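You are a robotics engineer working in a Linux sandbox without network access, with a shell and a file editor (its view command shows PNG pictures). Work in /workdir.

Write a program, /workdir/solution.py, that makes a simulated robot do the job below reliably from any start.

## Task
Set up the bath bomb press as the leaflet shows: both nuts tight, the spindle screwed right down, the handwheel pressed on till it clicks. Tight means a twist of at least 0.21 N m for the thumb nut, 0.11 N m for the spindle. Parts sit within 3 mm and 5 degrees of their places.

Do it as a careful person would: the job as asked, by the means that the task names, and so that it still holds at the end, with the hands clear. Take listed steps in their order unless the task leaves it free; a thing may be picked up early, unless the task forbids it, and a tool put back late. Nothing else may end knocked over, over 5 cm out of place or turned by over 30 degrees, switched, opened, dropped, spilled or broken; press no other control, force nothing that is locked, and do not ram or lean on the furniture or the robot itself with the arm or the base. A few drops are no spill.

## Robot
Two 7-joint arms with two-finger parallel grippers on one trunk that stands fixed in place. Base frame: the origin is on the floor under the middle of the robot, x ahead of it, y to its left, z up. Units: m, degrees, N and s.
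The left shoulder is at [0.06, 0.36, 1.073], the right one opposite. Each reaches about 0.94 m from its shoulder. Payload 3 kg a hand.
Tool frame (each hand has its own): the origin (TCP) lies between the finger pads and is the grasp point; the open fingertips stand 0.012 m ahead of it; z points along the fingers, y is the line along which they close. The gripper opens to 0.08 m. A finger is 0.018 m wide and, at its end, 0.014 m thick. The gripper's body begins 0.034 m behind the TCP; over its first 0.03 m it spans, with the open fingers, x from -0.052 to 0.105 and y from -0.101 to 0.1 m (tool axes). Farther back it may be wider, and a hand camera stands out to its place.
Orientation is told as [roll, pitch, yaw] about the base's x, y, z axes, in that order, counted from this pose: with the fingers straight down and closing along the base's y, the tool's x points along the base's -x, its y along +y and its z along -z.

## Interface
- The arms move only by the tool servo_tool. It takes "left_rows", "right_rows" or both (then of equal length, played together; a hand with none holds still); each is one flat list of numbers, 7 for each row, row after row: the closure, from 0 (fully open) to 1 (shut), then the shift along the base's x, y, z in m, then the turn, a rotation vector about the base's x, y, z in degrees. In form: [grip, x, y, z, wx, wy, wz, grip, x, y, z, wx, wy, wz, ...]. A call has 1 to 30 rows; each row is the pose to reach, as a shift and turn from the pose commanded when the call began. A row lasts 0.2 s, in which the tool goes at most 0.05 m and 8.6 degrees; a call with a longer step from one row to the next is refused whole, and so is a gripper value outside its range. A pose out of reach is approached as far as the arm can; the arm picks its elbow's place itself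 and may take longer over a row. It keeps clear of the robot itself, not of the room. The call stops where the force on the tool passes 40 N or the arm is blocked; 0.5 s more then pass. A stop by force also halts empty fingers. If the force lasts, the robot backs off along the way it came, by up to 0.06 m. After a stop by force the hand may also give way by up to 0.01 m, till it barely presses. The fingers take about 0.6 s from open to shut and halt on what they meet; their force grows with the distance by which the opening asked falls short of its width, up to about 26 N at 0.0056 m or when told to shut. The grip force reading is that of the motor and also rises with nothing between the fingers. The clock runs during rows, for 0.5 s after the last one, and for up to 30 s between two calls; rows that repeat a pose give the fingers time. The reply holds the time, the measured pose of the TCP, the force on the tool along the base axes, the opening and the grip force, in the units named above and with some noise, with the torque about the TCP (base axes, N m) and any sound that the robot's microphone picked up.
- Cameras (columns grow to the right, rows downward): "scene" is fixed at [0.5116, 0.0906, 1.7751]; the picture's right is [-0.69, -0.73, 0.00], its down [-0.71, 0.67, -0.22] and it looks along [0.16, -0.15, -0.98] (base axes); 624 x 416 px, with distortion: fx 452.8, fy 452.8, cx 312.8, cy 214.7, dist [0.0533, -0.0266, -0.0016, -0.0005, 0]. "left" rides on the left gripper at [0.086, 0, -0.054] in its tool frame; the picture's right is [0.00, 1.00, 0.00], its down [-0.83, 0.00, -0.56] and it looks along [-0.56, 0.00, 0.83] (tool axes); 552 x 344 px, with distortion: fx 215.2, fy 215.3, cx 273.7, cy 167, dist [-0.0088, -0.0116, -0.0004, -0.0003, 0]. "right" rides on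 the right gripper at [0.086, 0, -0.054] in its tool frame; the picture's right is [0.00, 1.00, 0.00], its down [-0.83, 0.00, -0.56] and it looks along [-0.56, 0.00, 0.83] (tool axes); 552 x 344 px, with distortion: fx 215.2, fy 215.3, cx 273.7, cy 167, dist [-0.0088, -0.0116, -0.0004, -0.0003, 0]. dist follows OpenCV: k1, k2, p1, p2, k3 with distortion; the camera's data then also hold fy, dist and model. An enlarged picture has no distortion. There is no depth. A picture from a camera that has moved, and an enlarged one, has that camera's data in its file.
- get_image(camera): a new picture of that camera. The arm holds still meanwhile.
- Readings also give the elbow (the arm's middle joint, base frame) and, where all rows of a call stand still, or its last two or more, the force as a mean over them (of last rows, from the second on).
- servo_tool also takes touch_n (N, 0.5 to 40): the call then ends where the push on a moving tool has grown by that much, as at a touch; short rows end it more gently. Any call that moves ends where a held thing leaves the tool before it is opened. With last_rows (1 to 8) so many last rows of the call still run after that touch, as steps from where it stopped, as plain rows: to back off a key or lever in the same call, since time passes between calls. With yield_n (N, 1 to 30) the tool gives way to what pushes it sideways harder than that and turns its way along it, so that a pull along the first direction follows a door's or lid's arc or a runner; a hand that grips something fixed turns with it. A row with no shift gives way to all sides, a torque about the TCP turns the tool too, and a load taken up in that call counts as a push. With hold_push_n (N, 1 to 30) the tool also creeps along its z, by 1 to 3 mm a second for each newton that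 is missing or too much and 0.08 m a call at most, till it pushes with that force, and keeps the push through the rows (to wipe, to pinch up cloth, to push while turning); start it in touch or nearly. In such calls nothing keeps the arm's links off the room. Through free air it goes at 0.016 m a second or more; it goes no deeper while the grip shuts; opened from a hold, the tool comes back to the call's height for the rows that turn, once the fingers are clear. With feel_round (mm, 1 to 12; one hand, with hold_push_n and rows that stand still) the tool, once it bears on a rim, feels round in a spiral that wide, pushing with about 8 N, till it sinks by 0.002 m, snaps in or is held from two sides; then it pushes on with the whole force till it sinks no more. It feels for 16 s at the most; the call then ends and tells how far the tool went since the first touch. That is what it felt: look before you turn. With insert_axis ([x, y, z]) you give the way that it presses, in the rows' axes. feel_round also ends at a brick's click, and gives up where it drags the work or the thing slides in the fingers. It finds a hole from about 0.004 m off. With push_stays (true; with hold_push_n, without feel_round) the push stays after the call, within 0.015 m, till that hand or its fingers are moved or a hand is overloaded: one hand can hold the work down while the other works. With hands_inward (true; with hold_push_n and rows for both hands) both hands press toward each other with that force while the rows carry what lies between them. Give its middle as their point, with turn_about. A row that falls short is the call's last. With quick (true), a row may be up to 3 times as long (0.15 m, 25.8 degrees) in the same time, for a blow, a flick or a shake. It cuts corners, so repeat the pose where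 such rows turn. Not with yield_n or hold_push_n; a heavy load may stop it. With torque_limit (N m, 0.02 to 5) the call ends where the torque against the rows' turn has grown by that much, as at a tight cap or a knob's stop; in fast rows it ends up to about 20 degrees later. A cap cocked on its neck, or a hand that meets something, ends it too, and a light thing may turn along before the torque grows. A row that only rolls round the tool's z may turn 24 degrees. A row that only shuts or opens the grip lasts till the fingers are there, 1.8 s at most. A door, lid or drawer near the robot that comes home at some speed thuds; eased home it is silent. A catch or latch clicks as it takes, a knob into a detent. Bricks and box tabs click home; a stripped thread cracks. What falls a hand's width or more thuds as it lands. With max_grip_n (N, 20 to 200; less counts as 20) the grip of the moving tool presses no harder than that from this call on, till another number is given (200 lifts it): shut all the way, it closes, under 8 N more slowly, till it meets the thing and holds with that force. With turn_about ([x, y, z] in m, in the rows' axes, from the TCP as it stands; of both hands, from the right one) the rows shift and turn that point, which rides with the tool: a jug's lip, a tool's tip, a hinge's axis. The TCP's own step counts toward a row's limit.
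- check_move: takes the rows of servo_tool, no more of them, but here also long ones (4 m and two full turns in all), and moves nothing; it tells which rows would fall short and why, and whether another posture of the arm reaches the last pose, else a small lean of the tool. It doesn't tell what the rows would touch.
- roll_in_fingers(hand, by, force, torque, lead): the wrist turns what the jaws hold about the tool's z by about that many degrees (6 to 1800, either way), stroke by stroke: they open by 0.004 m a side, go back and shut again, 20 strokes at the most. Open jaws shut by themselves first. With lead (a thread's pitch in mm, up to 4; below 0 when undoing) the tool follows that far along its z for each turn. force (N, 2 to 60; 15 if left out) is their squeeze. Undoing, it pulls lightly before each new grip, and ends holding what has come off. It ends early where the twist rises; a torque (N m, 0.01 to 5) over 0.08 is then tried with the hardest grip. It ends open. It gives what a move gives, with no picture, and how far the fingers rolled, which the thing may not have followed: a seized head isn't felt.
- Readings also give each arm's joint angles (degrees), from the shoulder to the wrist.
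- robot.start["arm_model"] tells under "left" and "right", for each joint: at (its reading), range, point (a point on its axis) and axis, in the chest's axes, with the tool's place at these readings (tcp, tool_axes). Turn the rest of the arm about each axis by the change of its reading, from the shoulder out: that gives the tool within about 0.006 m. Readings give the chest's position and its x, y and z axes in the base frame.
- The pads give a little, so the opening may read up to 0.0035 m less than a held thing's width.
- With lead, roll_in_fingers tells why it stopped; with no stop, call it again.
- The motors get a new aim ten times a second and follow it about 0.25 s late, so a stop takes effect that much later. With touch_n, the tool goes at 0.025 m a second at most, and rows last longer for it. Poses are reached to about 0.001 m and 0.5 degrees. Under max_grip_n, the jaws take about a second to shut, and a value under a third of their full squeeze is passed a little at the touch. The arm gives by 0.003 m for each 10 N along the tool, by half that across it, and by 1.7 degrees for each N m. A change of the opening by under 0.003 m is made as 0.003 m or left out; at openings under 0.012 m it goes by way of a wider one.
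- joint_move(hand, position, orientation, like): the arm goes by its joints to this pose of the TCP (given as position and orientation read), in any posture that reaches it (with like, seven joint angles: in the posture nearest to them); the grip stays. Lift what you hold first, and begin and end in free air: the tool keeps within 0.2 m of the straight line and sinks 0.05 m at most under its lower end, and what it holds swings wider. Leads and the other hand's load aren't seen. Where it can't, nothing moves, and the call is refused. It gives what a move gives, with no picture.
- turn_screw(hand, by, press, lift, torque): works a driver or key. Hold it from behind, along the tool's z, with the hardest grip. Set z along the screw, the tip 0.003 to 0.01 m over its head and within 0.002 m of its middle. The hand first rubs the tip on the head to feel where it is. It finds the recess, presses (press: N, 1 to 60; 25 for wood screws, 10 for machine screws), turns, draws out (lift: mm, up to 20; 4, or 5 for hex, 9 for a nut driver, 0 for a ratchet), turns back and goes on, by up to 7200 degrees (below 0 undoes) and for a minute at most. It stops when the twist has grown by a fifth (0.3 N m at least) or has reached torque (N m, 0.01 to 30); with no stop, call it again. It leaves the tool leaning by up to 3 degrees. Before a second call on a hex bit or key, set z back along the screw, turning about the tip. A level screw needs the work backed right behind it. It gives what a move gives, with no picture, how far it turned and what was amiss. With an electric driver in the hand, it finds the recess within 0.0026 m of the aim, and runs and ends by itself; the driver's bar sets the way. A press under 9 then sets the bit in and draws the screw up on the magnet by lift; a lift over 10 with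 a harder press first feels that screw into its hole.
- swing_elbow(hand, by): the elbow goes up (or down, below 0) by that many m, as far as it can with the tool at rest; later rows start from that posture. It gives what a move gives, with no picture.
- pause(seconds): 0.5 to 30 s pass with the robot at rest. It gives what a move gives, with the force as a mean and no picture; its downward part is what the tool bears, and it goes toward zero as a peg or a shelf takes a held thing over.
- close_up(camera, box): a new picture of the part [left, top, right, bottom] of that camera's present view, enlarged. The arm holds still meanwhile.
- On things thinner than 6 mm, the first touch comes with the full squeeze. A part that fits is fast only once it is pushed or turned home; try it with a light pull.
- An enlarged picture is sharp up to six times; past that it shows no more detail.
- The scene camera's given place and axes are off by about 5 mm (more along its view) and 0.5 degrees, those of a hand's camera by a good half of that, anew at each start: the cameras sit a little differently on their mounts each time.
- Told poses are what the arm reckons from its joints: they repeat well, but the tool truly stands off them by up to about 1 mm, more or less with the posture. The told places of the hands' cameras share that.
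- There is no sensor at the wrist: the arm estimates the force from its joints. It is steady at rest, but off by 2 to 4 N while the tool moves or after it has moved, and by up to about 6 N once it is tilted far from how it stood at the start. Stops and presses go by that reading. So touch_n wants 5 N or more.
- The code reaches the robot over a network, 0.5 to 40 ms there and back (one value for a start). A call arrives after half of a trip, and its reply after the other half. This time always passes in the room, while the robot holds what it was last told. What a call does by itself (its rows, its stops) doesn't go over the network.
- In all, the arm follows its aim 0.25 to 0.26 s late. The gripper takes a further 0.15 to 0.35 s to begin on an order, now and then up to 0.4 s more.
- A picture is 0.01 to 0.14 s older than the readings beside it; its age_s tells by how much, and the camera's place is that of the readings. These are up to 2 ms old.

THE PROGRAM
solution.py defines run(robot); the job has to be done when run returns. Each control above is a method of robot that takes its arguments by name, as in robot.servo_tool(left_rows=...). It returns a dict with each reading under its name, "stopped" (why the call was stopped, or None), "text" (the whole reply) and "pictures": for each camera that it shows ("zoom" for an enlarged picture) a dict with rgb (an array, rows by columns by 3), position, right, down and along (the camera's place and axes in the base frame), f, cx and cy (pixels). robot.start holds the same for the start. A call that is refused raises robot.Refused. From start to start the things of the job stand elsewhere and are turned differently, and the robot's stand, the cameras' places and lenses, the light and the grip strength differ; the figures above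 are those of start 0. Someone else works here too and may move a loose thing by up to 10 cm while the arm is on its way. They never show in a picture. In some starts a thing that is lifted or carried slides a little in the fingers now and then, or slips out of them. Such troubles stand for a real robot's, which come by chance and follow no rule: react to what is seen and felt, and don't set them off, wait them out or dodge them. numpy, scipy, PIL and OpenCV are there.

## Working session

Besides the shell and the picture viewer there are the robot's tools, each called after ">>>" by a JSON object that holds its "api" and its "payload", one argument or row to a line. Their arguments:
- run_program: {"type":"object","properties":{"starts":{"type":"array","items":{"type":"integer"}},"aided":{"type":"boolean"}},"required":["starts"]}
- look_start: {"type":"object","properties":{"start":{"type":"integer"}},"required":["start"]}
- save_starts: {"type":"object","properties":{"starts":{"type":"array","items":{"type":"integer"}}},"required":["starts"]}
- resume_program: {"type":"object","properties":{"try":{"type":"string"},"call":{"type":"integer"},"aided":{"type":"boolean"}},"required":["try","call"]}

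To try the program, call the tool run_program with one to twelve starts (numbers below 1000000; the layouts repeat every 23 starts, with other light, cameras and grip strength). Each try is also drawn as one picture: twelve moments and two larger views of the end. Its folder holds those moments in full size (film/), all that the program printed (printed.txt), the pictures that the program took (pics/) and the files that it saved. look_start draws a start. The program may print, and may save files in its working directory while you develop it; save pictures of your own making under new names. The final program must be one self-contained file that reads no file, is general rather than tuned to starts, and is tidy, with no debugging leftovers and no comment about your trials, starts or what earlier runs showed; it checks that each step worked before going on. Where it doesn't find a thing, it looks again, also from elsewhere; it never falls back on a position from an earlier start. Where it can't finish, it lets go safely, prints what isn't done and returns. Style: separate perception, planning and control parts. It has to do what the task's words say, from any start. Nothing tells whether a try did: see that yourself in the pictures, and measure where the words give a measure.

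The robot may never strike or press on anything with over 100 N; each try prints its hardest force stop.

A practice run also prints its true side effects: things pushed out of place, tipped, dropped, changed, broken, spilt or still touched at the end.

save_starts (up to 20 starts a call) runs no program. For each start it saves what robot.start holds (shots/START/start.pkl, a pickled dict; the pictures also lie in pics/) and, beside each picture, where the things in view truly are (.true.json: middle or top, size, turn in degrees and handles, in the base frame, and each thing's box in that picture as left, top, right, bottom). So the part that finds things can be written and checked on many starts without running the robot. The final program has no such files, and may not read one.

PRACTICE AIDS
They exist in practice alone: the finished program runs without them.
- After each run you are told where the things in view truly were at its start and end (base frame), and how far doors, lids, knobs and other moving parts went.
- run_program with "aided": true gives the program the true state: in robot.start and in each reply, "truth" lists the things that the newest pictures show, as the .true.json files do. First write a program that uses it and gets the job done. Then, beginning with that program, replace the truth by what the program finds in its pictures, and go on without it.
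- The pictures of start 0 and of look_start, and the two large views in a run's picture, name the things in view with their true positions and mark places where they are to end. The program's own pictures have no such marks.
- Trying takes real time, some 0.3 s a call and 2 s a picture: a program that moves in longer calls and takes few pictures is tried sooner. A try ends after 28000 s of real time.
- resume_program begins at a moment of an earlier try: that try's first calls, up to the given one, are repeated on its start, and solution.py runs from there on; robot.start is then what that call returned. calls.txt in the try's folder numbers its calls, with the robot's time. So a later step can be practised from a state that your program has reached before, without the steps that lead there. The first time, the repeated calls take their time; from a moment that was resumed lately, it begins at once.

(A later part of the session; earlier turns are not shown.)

```bash
cd /workdir; for d in runs/02[4-7]_start*; do echo == $d; grep -E "gauge|slipped|left the tool" $d/log.txt | cut -c1-200; done | head -150
```

```text
== runs/024_start0
  169/ 130 #99    gauge cup [0.5892 0.1394 0.8062] t1 ERR [1.2 0.4 0.2] t0 e0.77 c0.92 n168 slid [ 0.1 -0.1  0.1] [ 0.2  1.1 -0. ] o21
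  176/ 139 #103    gauge cup [ 0.7008 -0.0733  0.7912] t2 ERR [ 0.8 -0.3  0.2] t2 e0.80 c0.84 n166 slid [-0.1 -0.3  0. ] [-0.4 -1.6  0. ] o22
  218/ 172 #130    gauge sleeve [0.7612 0.2909 0.8288] t0 ERR [ 0.2 -0.1 -0.2] t0 e0.79 c1.00 n198 slid [-0.3 -0.   0.7] [-0.1  0.7  0. ] o27
  223/ 177 #133    gauge sleeve [ 0.6993 -0.0737  0.8284] t0 ERR [ 0.3 -0.7 -0.6] t0 e0.85 c1.00 n198 slid [ 0.4 -0.1  0.3] [ 0.   0.1 -0. ] o28
  256/ 204 #157    gauge plunger [0.796 0.118 0.837] t0 ERR [ 1. -1. -0.] t0 e0.73 c1.00 n165 slid [-1.4  0.   0.9] [-0.4  0.3  0. ] o33
  261/ 210 #161    gauge plunger [ 0.6987 -0.0702  0.8685] t0 ERR [ 0.7 -0.2  0.5] t0 e0.70 c1.00 n165 slid [ 0.1 -0.3 -0.1] [ 0.1  0.2 -0. ] o34
  308/ 246 #189    gauge crossbar [ 0.7577 -0.3261  0.818 ] t1 ERR [-0.3 -1.1  0. ] t0 e0.82 c0.52 n170 slid [-0.6 -0.2 -0.2] [ 0.   0.4 -0. ] o39
  313/ 255 #193    gauge crossbar [ 0.7003 -0.0731  0.9288] t1 ERR [ 1.3 -1.1 -0.2] t1 e0.86 c0.76 n170 slid [-0.7  0.   0.6] [ 0.1 -0.4  0. ] o40
  351/ 289 #218    gauge thumb nut [ 0.6753 -0.2463  0.8072] t1 ERR [ 1.3 -1.3 -0.8] t1 e0.88 c0.99 n71 slid [-1.5  0.   0.6] [-0.1 -1.  -0. ] o45
  356/ 297 #222    gauge thumb nut [ 0.7719 -0.07    0.9276] t1 ERR [ 0.9 -0.  -0.4] t1 e0.86 c1.00 n70 slid [ 0.1 -0.1 -0.2] [-0.1 -0.7 -0. ] o46
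  398/ 337 #251    gauge thumb nut [ 0.6895 -0.2552  0.807 ] t2 ERR [ 0.5 -1.2  0. ] t0 e0.88 c1.00 n70 slid [-0.8  0.1  1. ] [ 0.  -0.5 -0. ] o51
  402/ 343 #254    gauge thumb nut [ 0.7721 -0.0701  0.9266] t1 ERR [ 1.1 -0.1 -0.4] t2 e0.87 c0.98 n71 slid [-0.2  0.1  0.1] [-0.1 -0.6 -0. ] o52
  640/ 656 #313    gauge thumb nut [ 0.7054 -0.3229  0.8075] t1 ERR [ 0.4 -0.9 -0.5] t1 e0.85 c1.00 n86 slid [-0.6  0.   0.3] [-0.1  0.1 -0. ] o62
  644/ 661 #316    gauge thumb nut [ 0.6283 -0.0766  0.9266] t0 ERR [ 1.3 -0.6 -0.4] t1 e0.86 c0.98 n86 slid [-0.3  0.1  0.1] [ 0.1  0.6 -0. ] o63
  881/1006 #378    gauge spindle [ 0.852  -0.2957  0.8124] t90 ERR [-0.  -1.7 -0.6] t90 e0.77 c1.00 n117 slid [-1.6  0.2  0.5] [ 0.1  0.6 -0.1] o73
  891/1019 #383    gauge spindle [ 0.6998 -0.0729  0.9393] t0 ERR [ 0.8 -1.9  0.3] t0 e0.81 c1.00 n117 slid [-0.1 -0.3  0. ] [-0.   0.2  0. ] o74
 1125/1340 #442    gauge handwheel [ 0.8246 -0.431   0.8127] t2 ERR [-0.4 -2.  -0.3] t0 e0.84 c1.00 n75 slid [0.2 0.3 1.4] [-0.7 -1.   0.1] o84
 1131/1346 #446    gauge handwheel [ 0.6994 -0.0737  0.9527] t0 ERR [-0.6 -2.7  0.7] t2 e0.85 c1.00 n75 slid [ 0.4  0.  -0.8] [-0.3  0.5  0. ] o85
== runs/024_start2
  214/ 160 #121    gauge cup [0.6098 0.1875 0.8104] t12 ERR [ 0.8  0.5 -0.6] t13 e0.74 c1.00 n173 slid [-1.  -0.7  0.4] [0.2 1.1 0. ] o23
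  221/ 168 #125    gauge cup [ 0.6662 -0.0065  0.79  ] t2 ERR [ 1.2  0.5 -1. ] t1 e0.83 c0.97 n173 slid [ 0.3 -0.1  0.4] [-0.5 -1.6  0. ] o24
  270/ 204 #154    gauge sleeve [0.7483 0.4388 0.8244] t14 ERR [ 0.3 -0.2 -0.6] t14 e0.84 c1.00 n197 slid [ 0.3 -0.1 -0.1] [0.1 0.2 0. ] o29
  277/ 212 #157    gauge sleeve [ 0.6662 -0.0068  0.8288] t0 ERR [ 0.2  0.2 -0.2] t0 e0.84 c1.00 n197 slid [-0.2  0.4 -0.2] [0. 0. 0.] o30
  315/ 242 #182    gauge plunger [0.8085 0.2265 0.8362] t1 ERR [ 0.5 -0.5  0.2] t0 e0.76 c1.00 n156 slid [-0.2 -0.3  0.4] [-0.3  0.3 -0. ] o35
  322/ 251 #187    gauge plunger [ 0.6654 -0.0057  0.8677] t0 ERR [ 0.4 -0.7 -0.3] t1 e0.83 c1.00 n156 slid [ 0.2 -0.2 -0.2] [ 0.2 -0.  -0. ] o36
  372/ 290 #217    gauge crossbar [ 0.7474 -0.2779  0.818 ] t1 ERR [ 0.4  0.1 -1. ] t0 e0.78 c0.47 n176 slid [-0.4  0.   0.7] [-0. -0.  0.] o41
  376/ 295 #220    gauge crossbar [ 0.6662 -0.0057  0.9284] t0 ERR [ 0.2  0.3 -0.6] t1 e0.78 c0.81 n176 slid [-0.1 -0.2  0.1] [-0. -0.  0.] o42
  413/ 329 #244    gauge thumb nut [ 0.793  -0.2705  0.8061] t1 ERR [-0.   0.5 -0.9] t0 e0.87 c0.99 n89 slid [-0.8 -0.2  0.4] [-0.2 -0.6  0. ] o47
  418/ 335 #247    gauge thumb nut [0.7057 0.056  0.9269] t1 ERR [ 1.7  2.  -1.1] t1 e0.87 c0.94 n89 slid [-1.2  0.2  0.9] [ 0.1 -0.9 -0. ] o48
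  658/ 658 #306    gauge thumb nut [ 0.6759 -0.2873  0.8065] t1 ERR [ 0.9 -0.3 -0.5] t0 e0.86 c1.00 n87 slid [-0.7 -0.2  0.2] [-0.1  0.4 -0. ] o58
  663/ 665 #310    gauge thumb nut [ 0.6293 -0.0673  0.9275] t0 ERR [ 0.3  0.7 -0.5] t1 e0.85 c1.00 n87 slid [-0.1 -0.3  0.3] [-0.1  0.   0. ] o59
== runs/025_start1
  213/ 213 #127    gauge cup [0.5889 0.2525 0.8064] t0 ERR [ 0.9  0.5 -0.6] t0 e0.82 c0.96 n171 slid [ 0.2 -0.4 -0.1] [0.2 0.3 0. ] o26
  222/ 226 #131    gauge cup [0.6669 0.0235 0.7897] t0 ERR [ 0.9  0.5 -0.3] t0 e0.80 c0.69 n171 slid [-0.2 -0.2  0.2] [-0. -0. -0.] o27
  259/ 262 #156    gauge sleeve [0.6976 0.5036 0.8268] t16 ERR [-0.4  0.6 -0.2] t17 e0.81 c1.00 n197 slid [-0.2  0.4  0.3] [ 0.2 -0.1  0. ] o32
  267/ 272 #160    gauge sleeve [0.6665 0.0244 0.8288] t0 ERR [ 0.5  0.4 -0.2] t0 e0.85 c1.00 n197 slid [-0.1 -0.1  0.2] [-0.   0.4  0. ] o33
  302/ 307 #184    gauge plunger [0.8543 0.2642 0.8364] t0 ERR [0.3 0.2 0.4] t0 e0.79 c1.00 n165 slid [ 0.1 -0.1 -0.4] [ 0.  -0.4 -0. ] o38
  309/ 315 #189    gauge plunger [0.6677 0.0243 0.8672] t0 ERR [0.7 0.3 0.2] t0 e0.82 c1.00 n166 slid [0.4 0.2 0.1] [-0.2  0.1  0. ] o39
  358/ 361 #218    gauge crossbar [ 0.7581 -0.1733  0.8179] t1 ERR [ 0.1  1.7 -0.1] t0 e0.79 c0.69 n169 slid [-1.1  0.2  0.1] [ 0.1 -0.   0. ] o44
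  364/ 374 #222    gauge crossbar [0.666  0.0236 0.928 ] t0 ERR [ 1.  -0.4 -1. ] t1 e0.82 c0.83 n170 slid [ 0.1 -0.1  0.4] [-0.  -0.1  0. ] o45
  417/ 425 #252    gauge thumb nut [ 0.6067 -0.1537  0.7965] t1 ERR [ 0.7 -0.7 -0.5] t0 e0.85 c0.99 n86 slid [-0.7  0.3  0.5] [ 0.3  1.2 -0. ] o50
  422/ 431 #256    gauge thumb nut [0.5952 0.0286 0.9273] t1 ERR [ 0.2 -0.4 -0.7] t1 e0.87 c1.00 n86 slid [-0.   0.2  0.6] [ 0.3  0.4 -0. ] o51
  535/ 523 #329    gauge thumb nut [ 0.6111 -0.2007  0.7969] t1 ERR [ 1.1  0.3 -0.1] t0 e0.87 c0.99 n84 slid [-0.8  0.1  0.9] [ 0.2 -1.2 -0. ] o62
  541/ 531 #332    gauge thumb nut [0.7374 0.0184 0.9256] t0 ERR [ 1.4  1.4 -0.4] t1 e0.85 c0.91 n84 slid [-0.6  0.2  0.4] [0.1 0.3 0. ] o63
  611/ 605 #367    gauge spindle [ 0.8664 -0.0742  0.8132] t90 ERR [1.4 0.8 0.2] t90 e0.83 c1.00 n87 slid [-1.5 -0.1  1.9] [ 0.  -0.7 -0.6] o68
  650/ 642 #389    gauge spindle [ 0.6864 -0.1669  0.8125] t90 ERR [ 0.4 -0.9 -0.5] t90 e0.81 c1.00 n117 slid [-1.7 -0.3  0.4] [-0.2  0.   0.2] o71
  659/ 654 #394    gauge spindle [0.6657 0.0234 0.9394] t0 ERR [-0.3  0.4  0.4] t0 e0.77 c1.00 n116 slid [-0.2 -0.1  0. ] [-0.   0.1  0. ] o72
  714/ 700 #427    gauge handwheel [ 0.8375 -0.2306  0.8132] t2 ERR [ 0.5 -0.6  0.2] t0 e0.82 c1.00 n73 slid [-0.1  0.4  0.4] [-0.2 -0.3  0. ] o77
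  722/ 708 #432    gauge handwheel [0.6649 0.0224 0.9621] t1 ERR [-1.1 -0.6  0.1] t2 e0.87 c0.94 n73 slid [ 0.9  0.1 -0.5] [-0.   0.6 -0. ] o78
== runs/025_start3
== runs/025_start4
  170/ 167 #97    gauge cup [0.6445 0.3258 0.8155] t2 ERR [ 0.5 -0.2 -0.5] t0 e0.78 c0.94 n167 slid [-0.6 -0.4 -0.1] [ 0.3  2.  -0. ] o21
  180/ 185 #102    gauge cup [ 0.6901 -0.0338  0.7902] t2 ERR [-0.9  0.2 -0.8] t2 e0.80 c0.92 n167 slid [ 0.3 -0.2  0.3] [-0.3 -2.   0. ] o22
  217/ 223 #128    gauge sleeve [0.7522 0.3748 0.8287] t0 ERR [ 0.2 -0.2 -0.3] t0 e0.80 c1.00 n197 slid [ 0.2 -0.6  0.4] [-0.1  0.6 -0. ] o27
  224/ 233 #132    gauge sleeve [ 0.69   -0.0342  0.8302] t0 ERR [-0.  -0.2 -0.8] t0 e0.80 c1.00 n197 slid [-0.3 -0.1 -0.5] [-0.  -0.1  0. ] o28
  265/ 272 #159    gauge plunger [0.8238 0.1783 0.8365] t0 ERR [ 0.8 -0.7 -0.5] t0 e0.78 c0.99 n165 slid [-0.7 -0.8  0.6] [ 0.2  0.1 -0. ] o33
  274/ 282 #164    gauge plunger [ 0.6893 -0.0315  0.8696] t2 ERR [-0.7  1.5  0.6] t0 e0.69 c1.00 n161 slid [ 1.6 -0.3 -0.8] [ 0.  -2.3 -0. ] o34
  328/ 334 #196    gauge crossbar [ 0.7584 -0.2756  0.8191] t1 ERR [0.4 0.4 0.1] t0 e0.77 c0.47 n168 slid [ 0.1 -0.1 -0.7] [-0.   0.4  0. ] o39
  333/ 345 #200    gauge crossbar [ 0.6907 -0.0345  0.9282] t1 ERR [-0.3 -0.5  0.2] t1 e0.77 c0.73 n168 slid [0.  0.  0.5] [ 0.  -0.4 -0. ] o40
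  376/ 392 #227    gauge thumb nut [ 0.6006 -0.2947  0.7957] t2 ERR [-1.4  2.3 -1.3] t1 e0.87 c0.94 n79 slid [-2.  -0.4  0.9] [-0.1 -2.4  0. ] o45
  382/ 404 #231    gauge thumb nut [0.7311 0.0249 0.9269] t1 ERR [ 1.1  0.9 -1.1] t1 e0.88 c0.98 n79 slid [ 0.1 -0.1  0.4] [ 0.1  0.6 -0. ] o46
  445/ 458 #268    gauge thumb nut [ 0.6301 -0.2215  0.8012] t55 ERR [-0.9  0.5 -1.8] t55 e0.80 c0.87 n75 slid [-1.8 -0.2  0.9] [ 0.  -0.3 -0. ] o51
  454/ 470 #273    gauge thumb nut [ 0.6509 -0.0941  0.9278] t1 ERR [ 1.9 -2.1 -0.2] t0 e0.83 c0.86 n75 slid [-0.5 -0.2  0.3] [-0.1  0.4  0. ] o52
  530/ 557 #309    gauge spindle [ 0.8599 -0.2048  0.814 ] t90 ERR [-0.1  1.2  0. ] t90 e0.76 c1.00 n106 slid [-0.5 -0.2 -0.2] [0.  0.2 0.4] o57
  532/ 559 #310      . servo_tool {} stopped in row 4 (right hand): the held thing left the tool; cp is now the measured one
  532/ 559 #310 PRINT Trouble: the spindle slipped out of the fingers.
  590/ 612 #343    gauge spindle [ 0.7859 -0.1973  0.8157] t91 ERR [-0.1  0.7  0.7] t90 e0.78 c1.00 n101 slid [ 0.8  0.1 -0.8] [-0.  -0.9  0. ] o62
  636/ 652 #367    gauge spindle [ 0.6862 -0.225   0.8139] t90 ERR [-0.8 -0.  -0.1] t90 e0.80 c1.00 n116 slid [-0.4 -0.5 -0.5] [-0.1 -0.1  0.1] o65
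  648/ 667 #372    gauge spindle [ 0.6897 -0.0332  0.9367] t0 ERR [-0.3  0.8  0.7] t0 e0.83 c1.00 n118 slid [ 1.2 -0.   2.1] [ 0.1 -0.2 -0.1] o66
  698/ 708 #404    gauge handwheel [ 0.8353 -0.3298  0.8126] t1 ERR [-1.7 -0.8  0.6] t0 e0.84 c1.00 n79 slid [ 2.3 -0.1 -1. ] [ 0.3  1.3 -0. ] o71
  704/ 715 #408    gauge handwheel [ 0.6906 -0.0346  0.9617] t1 ERR [-1.4 -1.6  0.7] t1 e0.81 c1.00 n79 slid [ 0.2 -0.1 -0.5] [ 0.2  0.1 -0. ] o72
== runs/025_start5
  230/ 213 #132    gauge cup [0.6231 0.2338 0.8111] t16 ERR [1.1 0.8 0.1] t16 e0.85 c0.96 n173 slid [-1.1  0.1  0. ] [-0.1 -0.6  0. ] o25
  242/ 229 #137    gauge cup [0.6591 0.018  0.7905] t0 ERR [ 0.1  0.  -0.5] t0 e0.84 c0.79 n173 slid [ 0.9 -0.2  0. ] [-0.1  0.1  0. ] o26
  292/ 273 #166    gauge sleeve [0.7699 0.4666 0.823 ] t11 ERR [-0.1 -0.4 -1. ] t11 e0.82 c1.00 n197 slid [ 0.1 -0.5  0.4] [-0.   0.1 -0. ] o31
  300/ 283 #169    gauge sleeve [0.6602 0.0187 0.8288] t0 ERR [ 0.2 -0.3 -1.2] t0 e0.85 c1.00 n197 slid [0.2 0.5 0.3] [ 0.2 -0.  -0. ] o32
  347/ 326 #197    gauge plunger [0.8019 0.1312 0.8158] t88 ERR [-0.1 -0.8 -0.2] t90 e0.76 c1.00 n86 slid [0.1 0.4 0. ] [-0.1  1.8  0.4] o37
  385/ 361 #219    gauge plunger [0.6829 0.2541 0.8245] t90 ERR [-0.1  0.1 -0.5] t90 e0.59 c1.00 n99 slid [-0.5 -0.2  0. ] [-0.   0.3 -0. ] o40
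  447/ 418 #251    gauge plunger [0.6869 0.3954 0.8365] t0 ERR [-0.1 -0.6 -0.5] t0 e0.79 c1.00 n156 slid [-0.4 -0.3  0.5] [0.1 0.3 0. ] o44
  454/ 426 #255    gauge plunger [0.6583 0.0179 0.8688] t0 ERR [ 0.3 -0.1 -0.2] t0 e0.80 c1.00 n159 slid [ 0.  -0.4  0.2] [0.2 0.4 0. ] o45
  501/ 467 #284    gauge crossbar [ 0.7537 -0.2161  0.8174] t0 ERR [ 0.7 -0.1 -0.6] t0 e0.78 c0.88 n141 slid [-0.5 -0.4  0. ] [ 0. -0. -0.] o50
  504/ 473 #287    gauge crossbar [0.6599 0.0196 0.9291] t0 ERR [ 0.9  0.6 -0.9] t0 e0.80 c0.67 n141 slid [ 0.1  0.1 -0.2] [ 0.  -0.2 -0. ] o51
  544/ 511 #312    gauge thumb nut [ 0.6916 -0.2648  0.8058] t0 ERR [ 1.6  1.2 -1.2] t0 e0.88 c0.98 n75 slid [-2.2 -0.1  0.8] [-0.1 -1.1  0. ] o56
  548/ 519 #315    gauge thumb nut [0.6902 0.0831 0.9286] t1 ERR [ 1.2  1.1 -0.4] t1 e0.87 c0.92 n75 slid [ 0.5 -0.1 -0.8] [-0.1  0.7  0. ] o57
  608/ 569 #350    gauge thumb nut [ 0.6297 -0.1534  0.807 ] t1 ERR [ 0.7 -0.4 -0. ] t0 e0.87 c0.94 n84 slid [-0.  -0.2 -0.3] [-0.1 -0.5  0. ] o62
  611/ 574 #353    gauge thumb nut [ 0.6293 -0.0441  0.9278] t0 ERR [ 1.3  0.9 -1.2] t1 e0.84 c0.85 n84 slid [-1.1 -0.   0.8] [-0.1 -0.2  0. ] o63
  672/ 632 #386    gauge spindle [ 0.799  -0.2045  0.8142] t91 ERR [-0.  -0.5  0.2] t90 e0.80 c1.00 n102 slid [ 0.3  0.1 -0.3] [ 0.  -0.4  0.1] o68
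  715/ 665 #407    gauge spindle [ 0.6818 -0.2116  0.8127] t90 ERR [-0.2  0.4 -0.3] t90 e0.75 c1.00 n105 slid [ 0.2  0.3 -0.7] [-0.4 -0.7  0.4] o71
  727/ 681 #412    gauge spindle [0.6599 0.0186 0.9385] t0 ERR [ 0.9  0.6 -0.5] t1 e0.74 c1.00 n106 slid [-0.6  0.1  0.2] [-0.1  0.4  0.1] o72
  780/ 724 #445    gauge handwheel [ 0.8472 -0.2947  0.8133] t1 ERR [-1.8  0.3  0.3] t0 e0.83 c1.00 n81 slid [ 1.2 -0.1 -1.3] [ 0.3  1.2 -0. ] o77
  786/ 731 #449    gauge handwheel [0.6583 0.0163 0.9625] t0 ERR [-1.7 -2.7  0.5] t1 e0.76 c0.84 n82 slid [ 1.  -0.  -0.4] [ 0.1  0.5 -0. ] o78
== runs/026_start3
== runs/027_start11
  220/ 177 #131    gauge cup [0.8115 0.2642 0.817 ] t2 ERR [-1.5  0.2  1. ] t0 e0.65 c0.91 n171 slid [ 1.3  0.4 -0.9] [ 0.1  2.3 -0. ] o26
  230/ 190 #136    gauge cup [ 0.7293 -0.0215  0.7894] t3 ERR [ 0.3 -0.5 -0.6] t2 e0.74 c0.94 n173 slid [-1.5  0.5  1.1] [ 0.1 -2.1  0. ] o27
  267/ 223 #162    gauge sleeve [0.8513 0.393  0.8275] t0 ERR [ 0.3 -0.  -0.5] t0 e0.81 c1.00 n198 slid [0.4 0.6 0. ] [ 0.1 -0.4 -0. ] o32
  277/ 235 #167    gauge sleeve [ 0.7285 -0.0224  0.8287] t0 ERR [ 0.5 -0.4 -0.3] t0 e0.81 c1.00 n198 slid [ 0.2  0.3 -0.3] [ 0.1 -0.1 -0. ] o33
  322/ 272 #196    gauge plunger [0.8955 0.1659 0.8325] t20 ERR [ 0.5 -0.1  0.5] t20 e0.78 c0.81 n108 slid [ 0.6  0.4 -1. ] [ 0.2 -0.9  0.1] o38
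  328/ 279 #200    gauge plunger [ 0.7275 -0.0211  0.8682] t0 ERR [ 0.5 -0.1  0.2] t1 e0.78 c1.00 n111 slid [-0.3  0.1  0.3] [0.1 0.2 0.1] o39
  379/ 321 #230    gauge crossbar [ 0.7588 -0.2751  0.8189] t1 ERR [-0.2 -0.1 -0.1] t0 e0.79 c0.51 n176 slid [-0.1 -0.4 -1. ] [-0.1  0.5  0. ] o44
  384/ 329 #234    gauge crossbar [ 0.728  -0.0215  0.9279] t0 ERR [-0.   0.5 -1.1] t1 e0.80 c0.85 n176 slid [-0.5 -0.5  0.9] [-0.1 -0.5 -0. ] o45
  427/ 368 #262    gauge thumb nut [ 0.6079 -0.3079  0.7959] t1 ERR [ 0.9  0.1 -1.1] t0 e0.86 c0.91 n71 slid [-0.9 -0.1  0.7] [ 0.1 -0.8  0. ] o50
  434/ 377 #266    gauge thumb nut [0.6847 0.0351 0.928 ] t1 ERR [-0.3  1.1 -1. ] t0 e0.88 c0.95 n68 slid [ 0.3 -0.1 -0.1] [-0.1  0.8 -0. ] o51
  492/ 425 #300    gauge thumb nut [ 0.6254 -0.1991  0.7988] t15 ERR [ 0.4 -0.1 -0.2] t16 e0.86 c1.00 n67 slid [-0.2 -0.1  0.3] [-0.1  1.8 -0. ] o56
  500/ 438 #305    gauge thumb nut [ 0.7705 -0.0787  0.9266] t1 ERR [-0.5  1.3 -1.4] t2 e0.84 c1.00 n67 slid [-1.   0.   0.6] [ 0.1 -0.5  0. ] o57
  621/ 562 #363    gauge spindle [ 0.8883 -0.2583  0.8046] t92 ERR [-1.7 -2.3  0.6] t92 e0.82 c1.00 n59 slid [ 2.3  0.1 -1. ] [-0.1  2.3 -0.1] o65
  664/ 599 #388    gauge spindle [ 0.6067 -0.201   0.8137] t90 ERR [-0.3 -0.  -0.3] t90 e0.80 c1.00 n116 slid [-0.6 -0.   0.3] [ 0.1  0.  -0.1] o68
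  673/ 611 #393    gauge spindle [ 0.7299 -0.0199  0.9393] t0 ERR [1.9 3.1 0.3] t0 e0.83 c1.00 n116 slid [-2.  -0.   2.1] [-0.3  0.1  0.3] o69
  732/ 658 #428    gauge handwheel [ 0.7453 -0.3687  0.813 ] t1 ERR [-0.7 -0.7  0. ] t0 e0.83 c0.98 n72 slid [ 0.4  0.3 -0.4] [ 0.5  1.2 -0. ] o74
  737/ 665 #431    gauge handwheel [ 0.7272 -0.0242  0.962 ] t1 ERR [-0.8 -1.2 -0. ] t2 e0.87 c1.00 n71 slid [ 0.3 -0.  -0.2] [ 0.4  0.1 -0. ] o75
== runs/027_start3
  254/ 215 #151    gauge cup [0.6676 0.0805 0.8054] t1 ERR [-0.4  0.5  0.4] t0 e0.84 c0.97 n170 slid [0.1 0.6 0.3] [ 0.1 -0.4 -0. ] o27
  263/ 226 #156    gauge cup [ 0.7256 -0.0708  0.7902] t0 ERR [-0.4  0.2  0.2] t1 e0.86 c0.90 n169 slid [-0.   0.2  0.2] [-0.2  0.1 -0. ] o28
  309/ 262 #183    gauge sleeve [0.7608 0.2167 0.828 ] t0 ERR [ 0.8  0.7 -1. ] t0 e0.82 c1.00 n198 slid [0.1 0.  0. ] [-0.   0.4  0. ] o33
  318/ 273 #188    gauge sleeve [ 0.7251 -0.0712  0.8294] t0 ERR [ 0.1 -0.2 -0.6] t0 e0.82 c1.00 n198 slid [0.2 0.1 0.1] [-0.1 -0.   0. ] o34
  355/ 304 #216    gauge plunger [0.8817 0.1254 0.8363] t0 ERR [0.7 0.4 0.3] t0 e0.73 c1.00 n170 slid [-0.3  0.8  0.3] [-0.2 -0.1  0.1] o39
  363/ 313 #221    gauge plunger [ 0.7269 -0.0705  0.8684] t1 ERR [ 0.9 -0.5  0.4] t1 e0.80 c1.00 n170 slid [ 0.3 -0.1  0.1] [ 0.3  0.2 -0.1] o40
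  405/ 351 #248    gauge crossbar [ 0.8022 -0.3948  0.8183] t0 ERR [ 0.2  0.2 -0.7] t0 e0.77 c0.43 n170 slid [-0.2  0.   0.6] [ 0.  -0.4  0. ] o45
  409/ 359 #251    gauge crossbar [ 0.7247 -0.0707  0.9289] t1 ERR [-0.3  0.3 -0.1] t1 e0.70 c0.68 n170 slid [-0.   0.  -0.3] [ 0.   0.1 -0. ] o46
  452/ 401 #277    gauge thumb nut [ 0.7126 -0.3076  0.8079] t1 ERR [-0.4  0.4 -0.1] t0 e0.88 c1.00 n87 slid [ 0.2  0.1 -0.3] [0.1 0.8 0. ] o51
  458/ 408 #281    gauge thumb nut [0.7333 0.0006 0.928 ] t0 ERR [ 0.3  0.6 -0. ] t1 e0.89 c0.98 n87 slid [-0.1  0.  -0.1] [-0.1  0.1  0. ] o52
  510/ 451 #314    gauge thumb nut [ 0.6868 -0.3929  0.8076] t2 ERR [-0.2  0.1  0.6] t0 e0.88 c1.00 n85 slid [ 0.8  0.3 -0.5] [0.1 0.6 0. ] o57
  514/ 457 #317    gauge thumb nut [ 0.7188 -0.1415  0.9273] t0 ERR [-0.2  0.5  0.3] t2 e0.89 c1.00 n85 slid [-0.6  0.1  0.1] [-0.  -0.2 -0. ] o58
  642/ 579 #378    gauge spindle [ 0.9309 -0.3885  0.8045] t90 ERR [-0.1  0.5  0.5] t89 e0.75 c1.00 n108 slid [-0.3  0.4  0.9] [-0.1  1.   0.3] o66
  683/ 615 #401    gauge spindle [ 0.6639 -0.3111  0.814 ] t90 ERR [-0.1  0.9 -0. ] t90 e0.80 c1.00 n104 slid [-0.3  0.2 -0. ] [ 0.2  0.1 -0.1] o69
  693/ 626 #406    gauge spindle [ 0.7261 -0.0703  0.939 ] t0 ERR [ 0.1 -0.3  0. ] t1 e0.69 c1.00 n104 slid [0.2 0.3 0.4] [ 0.1 -0.  -0.1] o70
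  748/ 669 #440    gauge handwheel [ 0.7679 -0.4913  0.8134] t1 ERR [-3.1  0.7  0.4] t0 e0.84 c0.99 n68 slid [ 3.  -0.3 -1.1] [ 0.8 -0.9 -0. ] o75
  756/ 679 #445    gauge handwheel [ 0.7267 -0.07    0.9618] t1 ERR [-2.3 -1.   0.8] t2 e0.84 c0.97 n68 slid [-0.4 -0.  -0.4] [0.5 0.2 0. ] o76
== runs/027_start7
  226/ 192 #132    gauge cup [0.5938 0.303  0.8048] t0 ERR [ 0.8 -0.  -1.2] t0 e0.80 c0.87 n171 slid [-0.8 -0.1  0.7] [-0.2  0.1 -0. ] o25
  236/ 205 #137    gauge cup [ 0.67   -0.0024  0.7916] t0 ERR [ 1.  -0.4 -0.4] t1 e0.79 c0.84 n171 slid [ 0.5 -0.  -0.8] [-0.2  0.  -0. ] o26
  274/ 238 #163    gauge sleeve [0.8038 0.4386 0.8273] t0 ERR [-0.2 -0.4 -0.7] t0 e0.80 c1.00 n197 slid [-0.1 -0.2  0.3] [ 0.   0.2 -0. ] o31
  280/ 246 #167    gauge sleeve [ 0.6708 -0.0021  0.8296] t0 ERR [-0.2 -0.1 -0.4] t0 e0.83 c1.00 n197 slid [-0.2  0.   0.1] [ 0. -0.  0.] o32
  319/ 279 #193    gauge plunger [0.8179 0.2435 0.8359] t0 ERR [ 0.9 -0.5 -0.1] t0 e0.81 c1.00 n166 slid [-0.7 -0.   0.5] [ 0.2  0.  -0. ] o37
  322/ 283 #196    gauge plunger [ 0.6692 -0.002   0.8689] t0 ERR [ 0.2  0.  -0.1] t0 e0.75 c1.00 n157 slid [ 0.4 -0.2 -0.4] [-0.1 -0.1  0. ] o38
  377/ 330 #229    gauge crossbar [ 0.7551 -0.2378  0.8177] t1 ERR [ 0.1  0.2 -0.3] t0 e0.78 c0.57 n176 slid [-1.2  0.3  0.5] [ 0.1 -0.3 -0. ] o43
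  383/ 341 #234    gauge crossbar [ 0.6706 -0.0018  0.9275] t0 ERR [ 1.6 -0.8 -0.5] t0 e0.82 c0.82 n176 slid [-0.2  0.   0.7] [-0.  0. -0.] o44
  430/ 389 #261    gauge thumb nut [ 0.6304 -0.1554  0.7984] t19 ERR [ 0.4 -0.4 -0.6] t20 e0.85 c0.57 n80 slid [-1.1 -0.4  1.4] [-0.3  2.2 -0. ] o49
  435/ 396 #265    gauge thumb nut [0.5981 0.0006 0.927 ] t0 ERR [ 0.1 -1.4 -1. ] t1 e0.87 c0.98 n80 slid [-0.1 -0.   0.3] [ 0. -0.  0.] o50
  488/ 441 #299    gauge thumb nut [ 0.6785 -0.2723  0.8071] t2 ERR [0.5 0.7 0.1] t0 e0.87 c0.75 n82 slid [-1.7  0.2  1.3] [ 0.2 -1.5 -0. ] o55
  494/ 448 #302    gauge thumb nut [ 0.7434 -0.0031  0.9263] t1 ERR [ 1.4  0.9 -1.7] t2 e0.89 c0.78 n82 slid [-1.6  0.   1.4] [ 0. -1. -0.] o56
  635/ 586 #371    gauge spindle [ 0.8363 -0.1858  0.8017] t90 ERR [-2.7 -1.8 -1.3] t90 e0.76 c1.00 n100 slid [-2.2 -0.3  2.4] [ 0.2  0.  -0.8] o64
  644/ 594 #373      . servo_tool {} heard: thud | stopped in row 16 (right hand): the held thing left the tool; cp is now the measured one
  644/ 594 #373 PRINT Trouble: the spindle slipped out of the fingers.
== runs/027_start8
  225/ 195 #135    gauge cup [0.6317 0.2714 0.8149] t1 ERR [ 0.7 -0.6 -1.1] t0 e0.76 c0.94 n172 slid [0.5 0.3 0.3] [-0.1  1.9  0. ] o25
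  231/ 204 #139    gauge cup [0.6756 0.0147 0.79  ] t2 ERR [ 0.6 -1.3 -1. ] t1 e0.79 c0.88 n171 slid [-0.4  0.1  0.2] [-0.2 -1.8  0. ] o26
  265/ 234 #162    gauge sleeve [0.8296 0.4519 0.8282] t0 ERR [ 0.6 -0.1 -0.8] t0 e0.81 c1.00 n197 slid [-0.3  0.4  0.2] [-0.1  0.4 -0. ] o31
  269/ 238 #163      . servo_tool {} heard: thud | stopped in row 14 (left hand): the held thing left the tool; cp is now the measured onegrep: runs/026_start3/log.txt: No such file or directory
```

```bash
cd /workdir; sed -n '368,378p' runs/027_start7/calls.txt | cut -c1-300; sed -n '108,124p' runs/027_start7/log.txt | cut -c1-250; ls runs/027_start7 | grep -v '^o[0-9]'; ls runs/027_start7/film; grep -n -B1 -A3 -E "slipped" runs/027_start8/log.txt runs/025_start4/log.txt | cut -c1-220
```

```text
368 632.2 s servo_tool
369 633.7 s servo_tool
370 635.4 s servo_tool
371 635.4 s close_up
372 639.6 s servo_tool
373 643.6 s servo_tool
374 645.1 s pause
375 646.6 s pause
376 647.9 s servo_tool
377 649.6 s servo_tool
378 652.0 s servo_tool
  511/ 467 #314   sits True [2.1467 0.964  3.5738]
  524/ 475 #321 DONE 6
  536/ 483 #329    find  spindle [ 0.8817 -0.1852  0.7559] t94 ERR [-0.3 -1.2 -0.1] t94 e0.75 c1.00 n209 o59
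  536/ 506 #329   plan spindle None
  568/ 524 #335    refit True holder [ 0.8386 -0.1854  0.7696] t0 e0.82 c0.81 n51 o60
  598/ 552 #353    refit True board [ 0.674  -0.238   0.7445] t0 ERR [ -1.   -2.  -20.5] t0 e0.76 c0.70 n327 o61
  609/ 560 #360    find  spindle [ 0.8385 -0.1854  0.7552] t90 ERR [-0.5 -1.4  1.2] t90 e0.72 c1.00 n216 o62
  609/ 568 #360   plan spindle right cost 0.7 lean 15 w28/38 final False
  629/ 580 #367    refine in pick spindle [ 0.8385 -0.1854  0.7551] t90 ERR [-0.5 -1.4  1.1] t90 by [ 0.   0.  -0.1] e0.51 c1.00 n120 o63 
  634/ 583 #369     take p [ 0.8491 -0.1858  0.7615] lean 15.2 open 0.0270 bottom 15.1
  635/ 586 #371    gauge spindle [ 0.8363 -0.1858  0.8017] t90 ERR [-2.7 -1.8 -1.3] t90 e0.76 c1.00 n100 slid [-2.2 -0.3  2.4] [ 0.2  0.  -0.8] o64
  644/ 594 #373      . servo_tool {} heard: thud | stopped in row 16 (right hand): the held thing left the tool; cp is now the measured one
  644/ 594 #373 PRINT Trouble: the spindle slipped out of the fingers.
  657/ 605 #383    refit True stand [ 0.6706 -0.0034  0.822 ] t0 ERR [-0.4 -1.4  0. ] t0 e0.72 c0.83 n453 o65
  657/ 605 #383   find_stand fitted 6
  672/ 617 #392    find spindle None e0.26 c1.00 n298 o66
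  684/ 628 #401    find spindle None e0.24 c1.00 n277 o67
calls.txt
cases.pkl
film
film.png
log.txt
pics
printed.txt
solution.py
state_0.pkl
state_1.pkl
state_2.pkl
state_3.pkl
state_4.pkl
state_5.pkl
state_6.pkl
state_s.pkl
00_0s.png
01_41s.png
02_77s.png
03_123s.png
04_181s.png
05_256s.png
06_359s.png
07_499s.png
08_694s.png
09_818s.png
10_958s.png
11_1111s.png
runs/027_start8/log.txt-61-  269/ 238 #163      . servo_tool {} heard: thud | stopped in row 14 (left hand): the held thing left the tool; cp is now the measured one
runs/027_start8/log.txt:62:  269/ 238 #163 PRINT Trouble: the sleeve slipped out of the fingers.
runs/027_start8/log.txt-63-  281/ 248 #172    refit True stand [0.6753 0.0147 0.8217] t0 ERR [ 0.3 -0.3 -0.3] t0 e0.76 c0.79 n821 o32
runs/027_start8/log.txt-64-  281/ 248 #172   find_stand fitted 1
runs/027_start8/log.txt-65-  293/ 257 #180    find  sleeve [0.7162 0.1313 0.7683] t0 ERR [ 0.2 -0.7 -0.7] t0 e0.76 c1.00 n605 o33
--
runs/027_start8/log.txt-118-  522/ 482 #333      . servo_tool {} stopped in row 4 (right hand): the held thing left the tool; cp is now the measured one
runs/027_start8/log.txt:119:  522/ 482 #333 PRINT Trouble: the thumb nut slipped out of the fingers.
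runs/027_start8/log.txt-120-  538/ 493 #344    refit True stand [0.6758 0.0147 0.8217] t0 ERR [ 0.8 -0.3 -0.3] t0 e0.72 c0.88 n472 o61
runs/027_start8/log.txt-121-  538/ 494 #344   find_stand fitted 5
runs/027_start8/log.txt-122-  553/ 504 #354    find  thumb nut [ 0.7062 -0.2246  0.7564] t2 ERR [ 0.2 -0.6 -0.6] t0 e0.75 c0.99 n244 o62
--
runs/025_start4/log.txt-106-  532/ 559 #310      . servo_tool {} stopped in row 4 (right hand): the held thing left the tool; cp is now the measured one
runs/025_start4/log.txt:107:  532/ 559 #310 PRINT Trouble: the spindle slipped out of the fingers.
runs/025_start4/log.txt-108-  548/ 571 #320    refit True stand [ 0.69   -0.0346  0.8222] t0 ERR [0.  0.4 0.2] t0 e0.73 c0.83 n445 o58
runs/025_start4/log.txt-109-  548/ 571 #320   find_stand fitted 6
runs/025_start4/log.txt-110-  560/ 581 #329    find  spindle [ 0.7852 -0.1969  0.7636] t90 ERR [-0.8  0.1 -0.4] t90 e0.59 c1.00 n359 o59
```

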